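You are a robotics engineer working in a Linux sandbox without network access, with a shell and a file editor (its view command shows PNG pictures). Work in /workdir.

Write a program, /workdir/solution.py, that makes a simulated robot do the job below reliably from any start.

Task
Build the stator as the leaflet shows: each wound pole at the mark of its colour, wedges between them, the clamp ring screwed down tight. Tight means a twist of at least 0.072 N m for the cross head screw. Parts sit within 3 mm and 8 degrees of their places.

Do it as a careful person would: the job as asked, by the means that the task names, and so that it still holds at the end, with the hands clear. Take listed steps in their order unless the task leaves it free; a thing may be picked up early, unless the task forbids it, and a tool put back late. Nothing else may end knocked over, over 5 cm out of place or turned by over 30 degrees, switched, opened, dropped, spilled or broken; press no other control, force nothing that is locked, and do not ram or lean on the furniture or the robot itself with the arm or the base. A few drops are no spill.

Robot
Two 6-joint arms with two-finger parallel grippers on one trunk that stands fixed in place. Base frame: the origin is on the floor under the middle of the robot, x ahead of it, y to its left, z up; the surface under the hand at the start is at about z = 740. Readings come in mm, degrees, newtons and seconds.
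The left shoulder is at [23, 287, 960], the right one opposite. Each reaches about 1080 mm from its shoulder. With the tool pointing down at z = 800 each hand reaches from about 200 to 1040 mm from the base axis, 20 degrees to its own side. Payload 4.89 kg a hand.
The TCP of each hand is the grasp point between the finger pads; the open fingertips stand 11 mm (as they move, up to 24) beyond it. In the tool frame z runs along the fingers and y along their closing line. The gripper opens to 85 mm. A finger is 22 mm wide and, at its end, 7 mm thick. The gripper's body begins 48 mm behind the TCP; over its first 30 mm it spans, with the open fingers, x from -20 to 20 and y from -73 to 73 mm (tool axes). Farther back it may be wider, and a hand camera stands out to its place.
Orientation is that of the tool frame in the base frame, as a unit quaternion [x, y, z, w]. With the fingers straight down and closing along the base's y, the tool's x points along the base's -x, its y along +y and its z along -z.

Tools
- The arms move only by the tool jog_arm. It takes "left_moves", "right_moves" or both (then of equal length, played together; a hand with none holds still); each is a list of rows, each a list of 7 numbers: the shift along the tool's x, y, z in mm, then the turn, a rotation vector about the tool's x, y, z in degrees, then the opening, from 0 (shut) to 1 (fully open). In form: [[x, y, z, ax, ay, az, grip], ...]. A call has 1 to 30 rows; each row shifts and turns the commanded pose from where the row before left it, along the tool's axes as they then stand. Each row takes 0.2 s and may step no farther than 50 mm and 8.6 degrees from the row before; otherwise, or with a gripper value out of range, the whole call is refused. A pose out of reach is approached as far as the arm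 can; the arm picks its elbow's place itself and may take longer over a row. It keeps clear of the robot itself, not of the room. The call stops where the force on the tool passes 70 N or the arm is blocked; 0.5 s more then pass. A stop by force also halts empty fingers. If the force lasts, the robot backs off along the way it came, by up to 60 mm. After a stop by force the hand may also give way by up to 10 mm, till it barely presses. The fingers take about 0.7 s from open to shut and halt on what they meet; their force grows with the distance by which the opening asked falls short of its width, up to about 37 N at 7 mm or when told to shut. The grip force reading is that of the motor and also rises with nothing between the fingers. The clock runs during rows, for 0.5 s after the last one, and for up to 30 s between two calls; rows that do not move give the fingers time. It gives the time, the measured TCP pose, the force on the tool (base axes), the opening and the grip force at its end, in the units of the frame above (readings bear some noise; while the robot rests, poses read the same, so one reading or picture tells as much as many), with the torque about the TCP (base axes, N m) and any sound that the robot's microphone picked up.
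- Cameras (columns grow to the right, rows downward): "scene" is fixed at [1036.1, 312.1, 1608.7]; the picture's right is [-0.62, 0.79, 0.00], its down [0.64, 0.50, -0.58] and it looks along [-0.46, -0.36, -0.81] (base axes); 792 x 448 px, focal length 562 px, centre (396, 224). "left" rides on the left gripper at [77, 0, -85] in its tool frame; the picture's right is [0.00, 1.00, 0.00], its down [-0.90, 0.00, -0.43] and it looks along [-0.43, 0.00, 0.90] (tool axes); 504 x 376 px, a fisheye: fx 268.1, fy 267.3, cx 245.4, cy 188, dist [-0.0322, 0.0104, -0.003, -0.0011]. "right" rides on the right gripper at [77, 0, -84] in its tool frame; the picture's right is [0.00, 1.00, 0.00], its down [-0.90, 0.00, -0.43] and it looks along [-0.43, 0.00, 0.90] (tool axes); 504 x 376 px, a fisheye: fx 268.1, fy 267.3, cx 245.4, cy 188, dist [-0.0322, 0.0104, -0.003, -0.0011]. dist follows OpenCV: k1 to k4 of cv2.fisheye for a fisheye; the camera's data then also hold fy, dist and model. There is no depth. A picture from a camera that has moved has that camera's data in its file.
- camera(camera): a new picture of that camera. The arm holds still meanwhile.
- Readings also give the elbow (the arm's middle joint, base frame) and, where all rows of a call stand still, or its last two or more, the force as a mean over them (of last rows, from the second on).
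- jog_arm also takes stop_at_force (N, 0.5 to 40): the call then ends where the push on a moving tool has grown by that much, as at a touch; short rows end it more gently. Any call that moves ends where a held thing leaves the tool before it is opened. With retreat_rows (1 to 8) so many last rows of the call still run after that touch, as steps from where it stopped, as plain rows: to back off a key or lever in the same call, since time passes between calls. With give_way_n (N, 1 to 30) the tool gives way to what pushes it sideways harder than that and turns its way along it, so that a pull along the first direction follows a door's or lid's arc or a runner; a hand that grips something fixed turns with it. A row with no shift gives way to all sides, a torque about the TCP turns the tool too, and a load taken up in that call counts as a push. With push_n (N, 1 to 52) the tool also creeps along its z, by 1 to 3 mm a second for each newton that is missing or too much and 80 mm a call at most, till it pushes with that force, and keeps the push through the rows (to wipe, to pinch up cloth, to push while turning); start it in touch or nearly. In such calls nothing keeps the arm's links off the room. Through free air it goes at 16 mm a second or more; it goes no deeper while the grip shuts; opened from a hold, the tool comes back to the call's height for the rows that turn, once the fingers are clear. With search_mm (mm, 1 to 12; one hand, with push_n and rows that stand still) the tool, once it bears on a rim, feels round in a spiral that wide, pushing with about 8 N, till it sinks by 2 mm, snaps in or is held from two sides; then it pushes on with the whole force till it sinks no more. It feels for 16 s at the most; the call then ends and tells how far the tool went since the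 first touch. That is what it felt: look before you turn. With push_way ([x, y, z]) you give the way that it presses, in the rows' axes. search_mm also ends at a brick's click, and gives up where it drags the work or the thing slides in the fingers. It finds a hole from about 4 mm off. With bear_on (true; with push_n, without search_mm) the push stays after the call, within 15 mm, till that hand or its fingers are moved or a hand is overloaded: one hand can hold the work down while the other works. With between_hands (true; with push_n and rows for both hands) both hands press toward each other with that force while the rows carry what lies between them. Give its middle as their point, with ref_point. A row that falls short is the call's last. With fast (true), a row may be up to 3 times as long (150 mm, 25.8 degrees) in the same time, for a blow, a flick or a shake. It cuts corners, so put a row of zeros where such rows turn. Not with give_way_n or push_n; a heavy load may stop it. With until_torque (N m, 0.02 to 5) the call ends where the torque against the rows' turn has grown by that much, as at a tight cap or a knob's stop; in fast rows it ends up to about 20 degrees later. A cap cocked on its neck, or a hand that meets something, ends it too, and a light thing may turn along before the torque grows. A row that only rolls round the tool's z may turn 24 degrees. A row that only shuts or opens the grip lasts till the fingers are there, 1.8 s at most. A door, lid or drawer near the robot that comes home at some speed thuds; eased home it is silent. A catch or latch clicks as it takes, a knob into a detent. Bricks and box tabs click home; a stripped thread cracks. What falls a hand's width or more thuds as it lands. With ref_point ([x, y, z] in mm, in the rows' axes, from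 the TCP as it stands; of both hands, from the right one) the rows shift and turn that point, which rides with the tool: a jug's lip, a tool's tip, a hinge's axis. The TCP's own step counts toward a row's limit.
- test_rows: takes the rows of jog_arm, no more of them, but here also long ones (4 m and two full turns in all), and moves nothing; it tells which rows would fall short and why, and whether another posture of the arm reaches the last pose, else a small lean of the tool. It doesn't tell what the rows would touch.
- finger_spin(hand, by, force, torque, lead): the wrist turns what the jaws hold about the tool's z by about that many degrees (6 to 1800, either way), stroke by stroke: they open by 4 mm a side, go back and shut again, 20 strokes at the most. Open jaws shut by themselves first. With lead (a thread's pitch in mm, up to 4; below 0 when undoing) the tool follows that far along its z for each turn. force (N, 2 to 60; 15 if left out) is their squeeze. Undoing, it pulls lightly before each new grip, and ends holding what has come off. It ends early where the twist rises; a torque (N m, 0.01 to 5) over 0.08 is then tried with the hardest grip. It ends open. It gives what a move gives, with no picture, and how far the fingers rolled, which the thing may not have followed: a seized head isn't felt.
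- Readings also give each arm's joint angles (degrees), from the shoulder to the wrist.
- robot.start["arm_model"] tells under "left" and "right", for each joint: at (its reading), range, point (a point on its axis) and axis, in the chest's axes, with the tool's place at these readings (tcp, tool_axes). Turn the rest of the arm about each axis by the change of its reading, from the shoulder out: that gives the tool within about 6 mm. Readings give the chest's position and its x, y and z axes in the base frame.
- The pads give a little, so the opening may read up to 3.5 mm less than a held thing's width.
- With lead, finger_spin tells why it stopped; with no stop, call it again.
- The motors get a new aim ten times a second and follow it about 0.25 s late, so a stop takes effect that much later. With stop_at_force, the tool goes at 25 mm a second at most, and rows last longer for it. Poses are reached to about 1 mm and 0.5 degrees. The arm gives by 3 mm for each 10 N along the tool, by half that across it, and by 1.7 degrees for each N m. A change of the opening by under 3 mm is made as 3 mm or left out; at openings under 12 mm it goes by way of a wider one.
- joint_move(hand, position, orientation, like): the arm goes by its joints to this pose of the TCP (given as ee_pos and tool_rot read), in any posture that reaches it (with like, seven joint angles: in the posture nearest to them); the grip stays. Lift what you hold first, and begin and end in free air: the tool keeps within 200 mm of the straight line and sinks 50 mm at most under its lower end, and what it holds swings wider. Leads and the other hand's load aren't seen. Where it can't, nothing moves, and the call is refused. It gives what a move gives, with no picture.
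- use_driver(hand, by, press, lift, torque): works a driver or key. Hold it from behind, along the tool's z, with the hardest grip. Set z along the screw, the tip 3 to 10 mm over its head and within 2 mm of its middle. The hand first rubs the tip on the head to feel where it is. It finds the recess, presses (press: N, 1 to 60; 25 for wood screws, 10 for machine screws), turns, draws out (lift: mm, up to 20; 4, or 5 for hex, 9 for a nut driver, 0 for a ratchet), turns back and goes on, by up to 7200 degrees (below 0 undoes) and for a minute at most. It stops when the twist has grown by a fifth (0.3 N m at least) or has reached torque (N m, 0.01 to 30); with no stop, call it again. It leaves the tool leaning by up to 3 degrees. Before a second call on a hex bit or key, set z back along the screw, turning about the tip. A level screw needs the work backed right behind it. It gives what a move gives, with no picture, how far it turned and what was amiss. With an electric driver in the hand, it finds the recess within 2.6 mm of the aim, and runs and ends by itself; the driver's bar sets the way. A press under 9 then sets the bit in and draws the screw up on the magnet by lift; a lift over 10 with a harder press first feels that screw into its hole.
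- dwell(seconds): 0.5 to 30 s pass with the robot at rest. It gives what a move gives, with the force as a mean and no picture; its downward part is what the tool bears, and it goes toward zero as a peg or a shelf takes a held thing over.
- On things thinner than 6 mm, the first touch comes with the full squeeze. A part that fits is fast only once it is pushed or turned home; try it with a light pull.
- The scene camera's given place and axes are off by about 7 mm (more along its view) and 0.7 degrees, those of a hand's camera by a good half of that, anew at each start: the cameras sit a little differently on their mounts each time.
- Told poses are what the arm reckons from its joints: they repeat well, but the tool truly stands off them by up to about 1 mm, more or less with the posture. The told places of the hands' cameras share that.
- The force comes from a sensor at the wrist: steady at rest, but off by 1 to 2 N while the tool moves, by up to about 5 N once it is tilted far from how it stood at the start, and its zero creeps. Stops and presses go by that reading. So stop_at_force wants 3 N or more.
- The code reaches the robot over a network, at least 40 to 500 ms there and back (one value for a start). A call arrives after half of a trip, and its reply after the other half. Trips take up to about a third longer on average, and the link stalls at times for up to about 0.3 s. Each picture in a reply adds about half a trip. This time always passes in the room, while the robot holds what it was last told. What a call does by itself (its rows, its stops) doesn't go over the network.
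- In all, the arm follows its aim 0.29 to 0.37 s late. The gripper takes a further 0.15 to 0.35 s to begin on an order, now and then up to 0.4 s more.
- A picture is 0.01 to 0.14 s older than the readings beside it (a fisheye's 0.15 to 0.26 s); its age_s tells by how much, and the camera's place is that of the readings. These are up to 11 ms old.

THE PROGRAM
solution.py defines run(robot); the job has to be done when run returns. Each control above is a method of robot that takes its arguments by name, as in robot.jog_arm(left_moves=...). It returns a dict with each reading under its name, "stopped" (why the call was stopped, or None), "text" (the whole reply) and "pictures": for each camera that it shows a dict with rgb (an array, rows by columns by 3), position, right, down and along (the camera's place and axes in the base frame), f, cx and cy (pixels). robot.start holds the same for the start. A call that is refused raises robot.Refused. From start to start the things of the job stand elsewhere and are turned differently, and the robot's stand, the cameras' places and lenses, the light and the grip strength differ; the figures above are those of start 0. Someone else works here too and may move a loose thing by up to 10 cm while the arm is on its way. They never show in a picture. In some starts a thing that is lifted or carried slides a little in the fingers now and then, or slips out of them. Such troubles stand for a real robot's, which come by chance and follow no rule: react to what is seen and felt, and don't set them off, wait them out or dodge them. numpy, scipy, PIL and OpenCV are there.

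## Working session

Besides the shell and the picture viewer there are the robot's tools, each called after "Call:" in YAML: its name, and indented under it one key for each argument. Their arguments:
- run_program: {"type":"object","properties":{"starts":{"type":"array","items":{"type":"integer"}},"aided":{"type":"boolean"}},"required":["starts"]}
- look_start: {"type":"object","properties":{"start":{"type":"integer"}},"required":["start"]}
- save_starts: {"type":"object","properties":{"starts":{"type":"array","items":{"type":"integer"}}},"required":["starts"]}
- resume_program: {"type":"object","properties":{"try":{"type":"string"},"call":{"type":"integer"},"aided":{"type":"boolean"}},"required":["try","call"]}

Start 0 reads:
time: 0.0
left_ee_pos: [541.3, 146.0, 1068.0]
left_tool_rot: [-0.001, 1.0, 0.0, 0.0]
left_contact_force: [0.0, 0.0, 0.0]
left_torque: [0.0, 0.0, 0.0]
left_gripper_width: 85.2
left_grasp_force: 0.1
left_joint angles: [15.6, 7.0, 0.0, 93.5, 100.5, 90.0, 15.7]
left_elbow: [107.9, 399.0, 1382.2]
right_ee_pos: [667.5, -377.0, 1073.6]
right_tool_rot: [0.0, 1.0, -0.001, 0.0]
right_contact_force: [0.0, 0.0, 0.0]
right_torque: [0.0, 0.0, 0.0]
right_gripper_width: 85.2
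right_grasp_force: 0.2
right_joint angles: [-8.7, 14.4, 0.0, 83.8, 98.2, 90.1, -8.7]
right_elbow: [166.1, -428.8, 1371.9]
chest position: [0.2, 0.1, 959.8]
chest axes: [[1.0, 0.0004, 0.0], [-0.0004, 1.0, 0.0], [0.0, 0.0, 1.0]]
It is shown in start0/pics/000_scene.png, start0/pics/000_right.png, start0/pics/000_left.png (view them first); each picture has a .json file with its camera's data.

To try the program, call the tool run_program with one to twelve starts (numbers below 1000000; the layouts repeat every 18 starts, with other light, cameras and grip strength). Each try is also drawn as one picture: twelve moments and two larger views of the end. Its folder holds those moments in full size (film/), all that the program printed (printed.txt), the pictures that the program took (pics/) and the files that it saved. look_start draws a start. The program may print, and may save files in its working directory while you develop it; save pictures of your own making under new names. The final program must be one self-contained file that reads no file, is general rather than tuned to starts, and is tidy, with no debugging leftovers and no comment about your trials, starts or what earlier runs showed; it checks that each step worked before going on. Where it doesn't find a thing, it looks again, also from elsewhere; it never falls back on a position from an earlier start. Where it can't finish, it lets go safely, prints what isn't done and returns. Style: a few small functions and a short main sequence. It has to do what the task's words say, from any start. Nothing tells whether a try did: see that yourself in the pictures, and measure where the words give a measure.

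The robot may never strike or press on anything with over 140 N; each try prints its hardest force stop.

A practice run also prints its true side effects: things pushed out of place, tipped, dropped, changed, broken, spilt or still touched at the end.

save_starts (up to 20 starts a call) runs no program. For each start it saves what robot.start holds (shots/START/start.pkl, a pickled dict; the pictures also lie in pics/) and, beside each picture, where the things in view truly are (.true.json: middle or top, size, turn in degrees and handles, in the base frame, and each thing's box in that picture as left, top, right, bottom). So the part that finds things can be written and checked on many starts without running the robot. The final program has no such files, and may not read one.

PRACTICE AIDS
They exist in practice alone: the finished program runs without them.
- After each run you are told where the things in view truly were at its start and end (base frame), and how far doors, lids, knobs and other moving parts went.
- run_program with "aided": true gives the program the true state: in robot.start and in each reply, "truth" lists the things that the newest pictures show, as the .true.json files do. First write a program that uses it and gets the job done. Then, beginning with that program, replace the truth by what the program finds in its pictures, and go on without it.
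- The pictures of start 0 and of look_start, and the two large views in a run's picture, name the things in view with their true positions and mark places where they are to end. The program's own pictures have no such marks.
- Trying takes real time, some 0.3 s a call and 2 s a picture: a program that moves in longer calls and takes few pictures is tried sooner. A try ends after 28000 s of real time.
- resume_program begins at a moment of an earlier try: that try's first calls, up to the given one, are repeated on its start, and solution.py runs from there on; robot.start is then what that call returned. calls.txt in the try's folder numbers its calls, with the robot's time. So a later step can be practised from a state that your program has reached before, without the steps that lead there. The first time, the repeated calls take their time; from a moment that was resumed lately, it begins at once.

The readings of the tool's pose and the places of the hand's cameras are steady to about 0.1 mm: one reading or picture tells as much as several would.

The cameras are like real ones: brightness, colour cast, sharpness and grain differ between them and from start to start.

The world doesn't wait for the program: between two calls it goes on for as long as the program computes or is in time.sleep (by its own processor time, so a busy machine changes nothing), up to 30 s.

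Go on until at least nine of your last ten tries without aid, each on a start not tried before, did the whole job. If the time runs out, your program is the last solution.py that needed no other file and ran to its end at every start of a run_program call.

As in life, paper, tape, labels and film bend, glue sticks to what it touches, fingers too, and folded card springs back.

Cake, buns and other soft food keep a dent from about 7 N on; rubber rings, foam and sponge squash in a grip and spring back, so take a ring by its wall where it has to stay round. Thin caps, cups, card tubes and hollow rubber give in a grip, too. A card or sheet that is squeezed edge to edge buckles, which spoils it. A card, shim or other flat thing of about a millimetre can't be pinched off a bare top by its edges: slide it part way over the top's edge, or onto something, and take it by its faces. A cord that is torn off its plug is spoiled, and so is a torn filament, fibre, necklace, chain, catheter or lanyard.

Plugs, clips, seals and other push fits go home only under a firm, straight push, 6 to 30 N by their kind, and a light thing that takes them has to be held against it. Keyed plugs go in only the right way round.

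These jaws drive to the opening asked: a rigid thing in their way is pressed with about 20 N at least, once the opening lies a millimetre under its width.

```bash
cd /workdir; ls -laR . | head -50; cat start0/pics/*.json; nproc; python3 -c "import cv2, scipy, numpy; print(cv2.__version__, scipy.__version__, numpy.__version__)"
```

```text
.:
total 16
drwxr-xr-x  4 agent agent 4096 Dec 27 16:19 .
drwxr-xr-x 22 root  root  4096 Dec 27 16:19 ..
drwxr-xr-x  2 agent agent 4096 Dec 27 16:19 pics
drwxr-xr-x  3 agent agent 4096 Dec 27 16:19 start0

./pics:
total 8
drwxr-xr-x 2 agent agent 4096 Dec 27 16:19 .
drwxr-xr-x 4 agent agent 4096 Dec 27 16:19 ..

./start0:
total 12
drwxr-xr-x 3 agent agent 4096 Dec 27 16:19 .
drwxr-xr-x 4 agent agent 4096 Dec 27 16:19 ..
drwxr-xr-x 2 agent agent 4096 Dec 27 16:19 pics

./start0/pics:
total 1224
drwxr-xr-x 2 agent agent   4096 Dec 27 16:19 .
drwxr-xr-x 3 agent agent   4096 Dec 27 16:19 ..
-rw-r--r-- 1 agent agent    271 Jan  1  1970 000_left.json
-rw-r--r-- 1 agent agent 325518 Jan  1  1970 000_left.png
-rw-r--r-- 1 agent agent    272 Jan  1  1970 000_right.json
-rw-r--r-- 1 agent agent 309436 Jan  1  1970 000_right.png
-rw-r--r-- 1 agent agent    197 Jan  1  1970 000_scene.json
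-rw-r--r-- 1 agent agent 592237 Jan  1  1970 000_scene.png
{"position": [465.4, 147.2, 1152.7], "right": [-0.0018, 1.0, -0.0003], "down": [0.9026, 0.0018, 0.4305], "along": [0.4305, 0.0005, -0.9027], "f": 268.1, "cx": 245.4, "cy": 188.0, "fy": 267.3, "dist": [-0.0322, 0.0104, -0.003, -0.0011], "model": "fisheye", "age_s": 0.184}{"position": [591.1, -377.4, 1157.5], "right": [-0.0012, 1.0, -0.0017], "down": [0.9026, 0.0018, 0.4305], "along": [0.4305, -0.001, -0.9026], "f": 268.1, "cx": 245.4, "cy": 188.0, "fy": 267.3, "dist": [-0.0322, 0.0104, -0.003, -0.0011], "model": "fisheye", "age_s": 0.224}{"position": [1036.1, 312.1, 1608.7], "right": [-0.6165, 0.7873, 0.0], "down": [0.6395, 0.5008, -0.5833], "along": [-0.4593, -0.3596, -0.8122], "f": 561.5, "cx": 396.0, "cy": 224.0, "age_s": 0.025}2
4.12.0 1.16.1 2.3.5
```

View /workdir/start0/pics/000_scene.png

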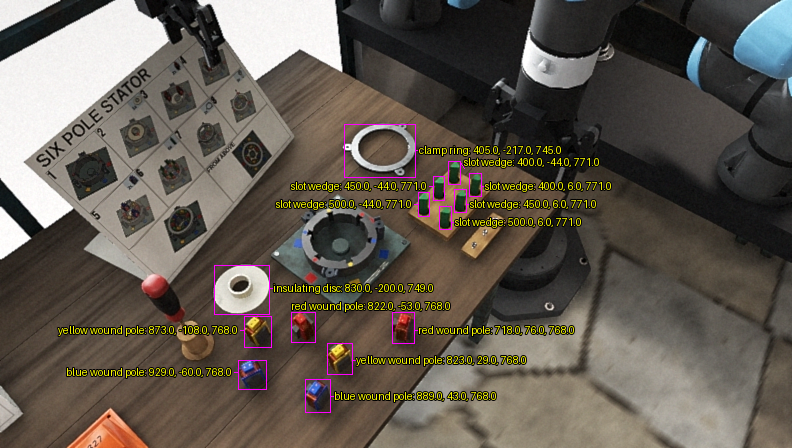

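View /workdir/start0/pics/000_right.png

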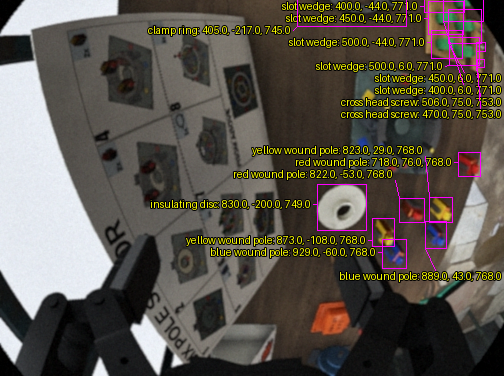

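View /workdir/start0/pics/000_left.png

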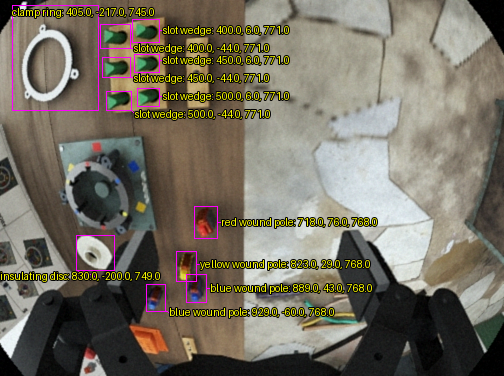

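Call:
save_starts:
  starts: [0,1,2,3,4,5,6,7,8,9,10,11,12,13,14,15,16,17]

```text
shots/0: start.pkl, pics/000_scene.true.json, pics/000_right.true.json, pics/000_left.true.json
shots/1: start.pkl, pics/000_scene.true.json, pics/000_right.true.json, pics/000_left.true.json
shots/2: start.pkl, pics/000_scene.true.json, pics/000_right.true.json, pics/000_left.true.json
shots/3: start.pkl, pics/000_scene.true.json, pics/000_right.true.json, pics/000_left.true.json
shots/4: start.pkl, pics/000_scene.true.json, pics/000_right.true.json, pics/000_left.true.json
shots/5: start.pkl, pics/000_scene.true.json, pics/000_right.true.json, pics/000_left.true.json
shots/6: start.pkl, pics/000_scene.true.json, pics/000_right.true.json, pics/000_left.true.json
shots/7: start.pkl, pics/000_scene.true.json, pics/000_right.true.json, pics/000_left.true.json
shots/8: start.pkl, pics/000_scene.true.json, pics/000_right.true.json, pics/000_left.true.json
shots/9: start.pkl, pics/000_scene.true.json, pics/000_right.true.json, pics/000_left.true.json
shots/10: start.pkl, pics/000_scene.true.json, pics/000_right.true.json, pics/000_left.true.json
shots/11: start.pkl, pics/000_scene.true.json, pics/000_right.true.json, pics/000_left.true.json
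shots/12: start.pkl, pics/000_scene.true.json, pics/000_right.true.json, pics/000_left.true.json
shots/13: start.pkl, pics/000_scene.true.json, pics/000_right.true.json, pics/000_left.true.json
shots/14: start.pkl, pics/000_scene.true.json, pics/000_right.true.json, pics/000_left.true.json
shots/15: start.pkl, pics/000_scene.true.json, pics/000_right.true.json, pics/000_left.true.json
shots/16: start.pkl, pics/000_scene.true.json, pics/000_right.true.json, pics/000_left.true.json
shots/17: start.pkl, pics/000_scene.true.json, pics/000_right.true.json, pics/000_left.true.json
```

```bash
cd /workdir; ls -R shots/0; cat shots/0/pics/000_scene.true.json; echo; python3 -c "
import pickle
s=pickle.load(open('shots/0/start.pkl','rb'))
for k,v in s.items():
    if k=='pictures':
        for c,p in v.items(): print(c,{a:(b if a!='rgb' else b.shape) for a,b in p.items()})
    else: print(k,repr(v))
"
```

```text
shots/0:
pics
start.pkl

shots/0/pics:
000_left.json
000_left.png
000_left.true.json
000_right.json
000_right.png
000_right.true.json
000_scene.json
000_scene.png
000_scene.true.json
{"time_s": 0.0, "things": [{"name": "insulating disc", "centre": [830.0, -200.0, 749.0], "size": [97.0, 97.0, 18.0], "yaw": -5.0, "tilt": 0, "foot_top_z": [740.0, 758.0], "box": [214, 265, 269, 314]}, {"name": "red wound pole", "centre": [822.0, -53.0, 768.0], "size": [32.0, 32.0, 57.0], "yaw": -7.0, "tilt": 0, "foot_top_z": [740.0, 797.0], "box": [291, 312, 315, 342]}, {"name": "yellow wound pole", "centre": [873.0, -108.0, 768.0], "size": [32.0, 32.0, 57.0], "yaw": -88.0, "tilt": 0, "foot_top_z": [740.0, 797.0], "box": [244, 316, 271, 347]}, {"name": "blue wound pole", "centre": [929.0, -60.0, 768.0], "size": [32.0, 32.0, 57.0], "yaw": -112.0, "tilt": 0, "foot_top_z": [740.0, 797.0], "box":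 [238, 360, 266, 389]}, {"name": "red wound pole", "centre": [718.0, 76.0, 768.0], "size": [32.0, 32.0, 57.0], "yaw": -68.0, "tilt": 0, "foot_top_z": [740.0, 797.0], "box": [392, 312, 414, 343]}, {"name": "yellow wound pole", "centre": [823.0, 29.0, 768.0], "size": [32.0, 32.0, 57.0], "yaw": -100.0, "tilt": 0, "foot_top_z": [740.0, 797.0], "box": [327, 343, 352, 374]}, {"name": "blue wound pole", "centre": [889.0, 43.0, 768.0], "size": [32.0, 32.0, 57.0], "yaw": -84.0, "tilt": 0, "foot_top_z": [740.0, 797.0], "box": [305, 379, 330, 412]}, {"name": "slot wedge", "centre": [500.0, 6.0, 771.0], "size": [14.0, 21.0, 55.0], "yaw": -90.0, "tilt": 0, "foot_top_z": [744.0, 799.0], "box": [439, 206, 451, 229]}, {"name": "slot wedge", "centre": [450.0, 6.0, 771.0], "size": [14.0, 21.0, 55.0], "yaw": -90.0, "tilt": 0, "foot_top_z": [744.0, 799.0], "box": [454, 189, 466, 212]}, {"name": "slot wedge", "centre": [400.0, 6.0, 771.0], "size": [14.0, 21.0, 55.0], "yaw": -90.0, "tilt": 0, "foot_top_z": [744.0, 799.0], "box": [469, 173, 481, 196]}, {"name": "slot wedge", "centre": [500.0, -44.0, 771.0], "size": [14.0, 21.0, 55.0], "yaw": -90.0, "tilt": 0, "foot_top_z": [744.0, 799.0], "box": [418, 192, 429, 216]}, {"name": "slot wedge", "centre": [450.0, -44.0, 771.0], "size": [14.0, 21.0, 55.0], "yaw": -90.0, "tilt": 0, "foot_top_z": [744.0, 799.0], "box": [433, 176, 444, 200]}, {"name": "slot wedge", "centre": [400.0, -44.0, 771.0], "size": [14.0, 21.0, 55.0], "yaw": -90.0, "tilt": 0, "foot_top_z": [744.0, 799.0], "box": [448, 161, 460, 184]}, {"name": "clamp ring", "centre": [405.0, -217.0, 745.0], "size": [148.0, 151.0, 10.0], "yaw": 96.0, "tilt": 0, "foot_top_z": [740.0, 750.0], "box": [344, 124, 415, 177]}, {"name": "cross head screw", "centre": [506.0, 75.0, 753.0], "size": [9.0, 9.0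, 18.0], "yaw": -180.0, "tilt": 0, "foot_top_z": [744.0, 762.0]}, {"name": "cross head screw", "centre": [470.0, 75.0, 753.0], "size": [9.0, 9.0, 18.0], "yaw": -180.0, "tilt": 0, "foot_top_z": [744.0, 762.0]}]}
stopped None
text 'time: 0.0\nleft_ee_pos: [541.3, 146.0, 1068.0]\nleft_tool_rot: [-0.001, 1.0, 0.0, 0.0]\nleft_contact_force: [0.0, 0.0, 0.0]\nleft_torque: [0.0, 0.0, 0.0]\nleft_gripper_width: 85.2\nleft_grasp_force: 0.1\nleft_joint angles: [15.6, 7.0, 0.0, 93.5, 100.5, 90.0, 15.7]\nleft_elbow: [107.9, 399.0, 1382.2]\nright_ee_pos: [667.5, -377.0, 1073.6]\nright_tool_rot: [0.0, 1.0, -0.001, 0.0]\nright_contact_force: [0.0, 0.0, 0.0]\nright_torque: [0.0, 0.0, 0.0]\nright_gripper_width: 85.2\nright_grasp_force: 0.2\nright_joint angles: [-8.7, 14.4, 0.0, 83.8, 98.2, 90.1, -8.7]\nright_elbow: [166.1, -428.8, 1371.9]\nchest position: [0.2, 0.1, 959.8]\nchest axes: [[1.0, 0.0004, 0.0], [-0.0004, 1.0, 0.0], [0.0, 0.0, 1.0]]'
time 0.0
left_ee_pos [541.3, 146.0, 1068.0]
left_tool_rot [-0.001, 1.0, 0.0, 0.0]
left_contact_force [0.0, 0.0, 0.0]
left_torque [0.0, 0.0, 0.0]
left_gripper_width 85.2
left_grasp_force 0.1
left_joint angles [15.6, 7.0, 0.0, 93.5, 100.5, 90.0, 15.7]
left_elbow [107.9, 399.0, 1382.2]
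right_ee_pos [667.5, -377.0, 1073.6]
right_tool_rot [0.0, 1.0, -0.001, 0.0]
right_contact_force [0.0, 0.0, 0.0]
right_torque [0.0, 0.0, 0.0]
right_gripper_width 85.2
right_grasp_force 0.2
right_joint angles [-8.7, 14.4, 0.0, 83.8, 98.2, 90.1, -8.7]
right_elbow [166.1, -428.8, 1371.9]
chest position [0.2, 0.1, 959.8]
chest axes [[1.0, 0.0004, 0.0], [-0.0004, 1.0, 0.0], [0.0, 0.0, 1.0]]
scene {'position': array([1036.1,  312.1, 1608.7]), 'right': array([-0.6165,  0.7873,  0.    ]), 'down': array([ 0.6395,  0.5008, -0.5833]), 'along': array([-0.4593, -0.3596, -0.8122]), 'f': 561.5, 'cx': 396.0, 'cy': 224.0, 'age_s': 0.025, 'rgb': (448, 792, 3)}
right {'position': array([ 591.1, -377.4, 1157.5]), 'right': array([-0.0012,  1.    , -0.0017]), 'down': array([0.9026, 0.0018, 0.4305]), 'along': array([ 0.4305, -0.001 , -0.9026]), 'f': 268.1, 'cx': 245.4, 'cy': 188.0, 'fy': 267.3, 'dist': array([-0.0322,  0.0104, -0.003 , -0.0011]), 'model': 'fisheye', 'age_s': 0.224, 'rgb': (376, 504, 3)}
left {'position': array([ 465.4,  147.2, 1152.7]), 'right': array([-1.8e-03,  1.0e+00, -3.0e-04]), 'down': array([0.9026, 0.0018, 0.4305]), 'along': array([ 4.305e-01,  5.000e-04, -9.027e-01]), 'f': 268.1, 'cx': 245.4, 'cy': 188.0, 'fy': 267.3, 'dist': array([-0.0322,  0.0104, -0.003 , -0.0011]), 'model': 'fisheye', 'age_s': 0.184, 'rgb': (376, 504, 3)}
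arm_model {'left': {'at': [15.64, 7.03, 0.0, 93.48, 100.52, 89.96, 15.69], 'range': [[-170.0, 170.0], [-95.0, 112.0], [0.0, 0.0], [2.0, 164.0], [-66.0, 273.0], [-170.0, 170.0], [-175.0, 175.0]], 'point': [[60.0, 420.0, 0.0], [22.8, 287.1, 0.0], [22.8, 287.1, 0.0], [108.2, 399.2, 421.8], [479.3, 295.3, 350.3], [445.1, 173.0, 350.3], [541.4, 146.0, 250.4]], 'axis': [[0.0, 0.0, -1.0], [0.2696, 0.963, 0.0], [0.0, 0.0, 0.0], [0.2696, 0.963, 0.0], [-0.2696, -0.963, 0.0], [0.963, -0.2696, 0.0003], [-0.0001, 0.0007, 1.0]], 'slides': [False, False, False, False, False, False, False], 'tcp': [541.4, 145.9, 108.3], 'tool_axes': [[-1.0, -0.0009, -0.0001], [-0.0009, 1.0, -0.0007], [0.0001, -0.0007, -1.0]]}, 'right': {'at': [-8.66, 14.43, 0.0, 83.77, 98.24, 90.12, -8.68], 'range': [[-170.0, 170.0], [-95.0, 112.0], [0.0, 0.0], [2.0, 164.0], [-66.0, 273.0], [-170.0, 170.0], [-175.0, 175.0]], 'point': [[60.0, -420.0, 0.0], [80.8, -283.6, 0.0], [80.8, -283.6, 0.0], [165.8, -429.0, 411.6], [549.3, -487.5, 355.6], [568.5, -361.9, 355.6], [667.3, -377.2, 255.7]], 'axis': [[0.0, 0.0, 1.0], [0.1506, 0.9886, 0.0], [0.0, 0.0, 0.0], [0.1506, 0.9886, 0.0], [-0.1506, -0.9886, 0.0], [-0.9886, 0.1506, -0.0005], [0.0002, -0.0022, -1.0]], 'slides': [False, False, False, False, False, False, False], 'tcp': [667.4, -377.5, 113.7], 'tool_axes': [[-1.0, -0.0003, -0.0002], [-0.0003, 1.0, -0.0022], [0.0002, -0.0022, -1.0]]}}
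```

```bash
cd /workdir; python3 -c "
from PIL import Image
for k in range(3):
    W=Image.new('RGB',(792*2,448*3))
    for i in range(6):
        W.paste(Image.open(f'shots/{k*6+i}/pics/000_scene.png'),((i%2)*792,(i//2)*448))
    W.save(f'/tmp/sc{k}.png')
im=Image.open('shots/0/pics/000_scene.png').crop((20,30,320,290)).resize((1500,1300),Image.LANCZOS); im.save('/tmp/leaf.png')
"
```

```text
(no output)
```

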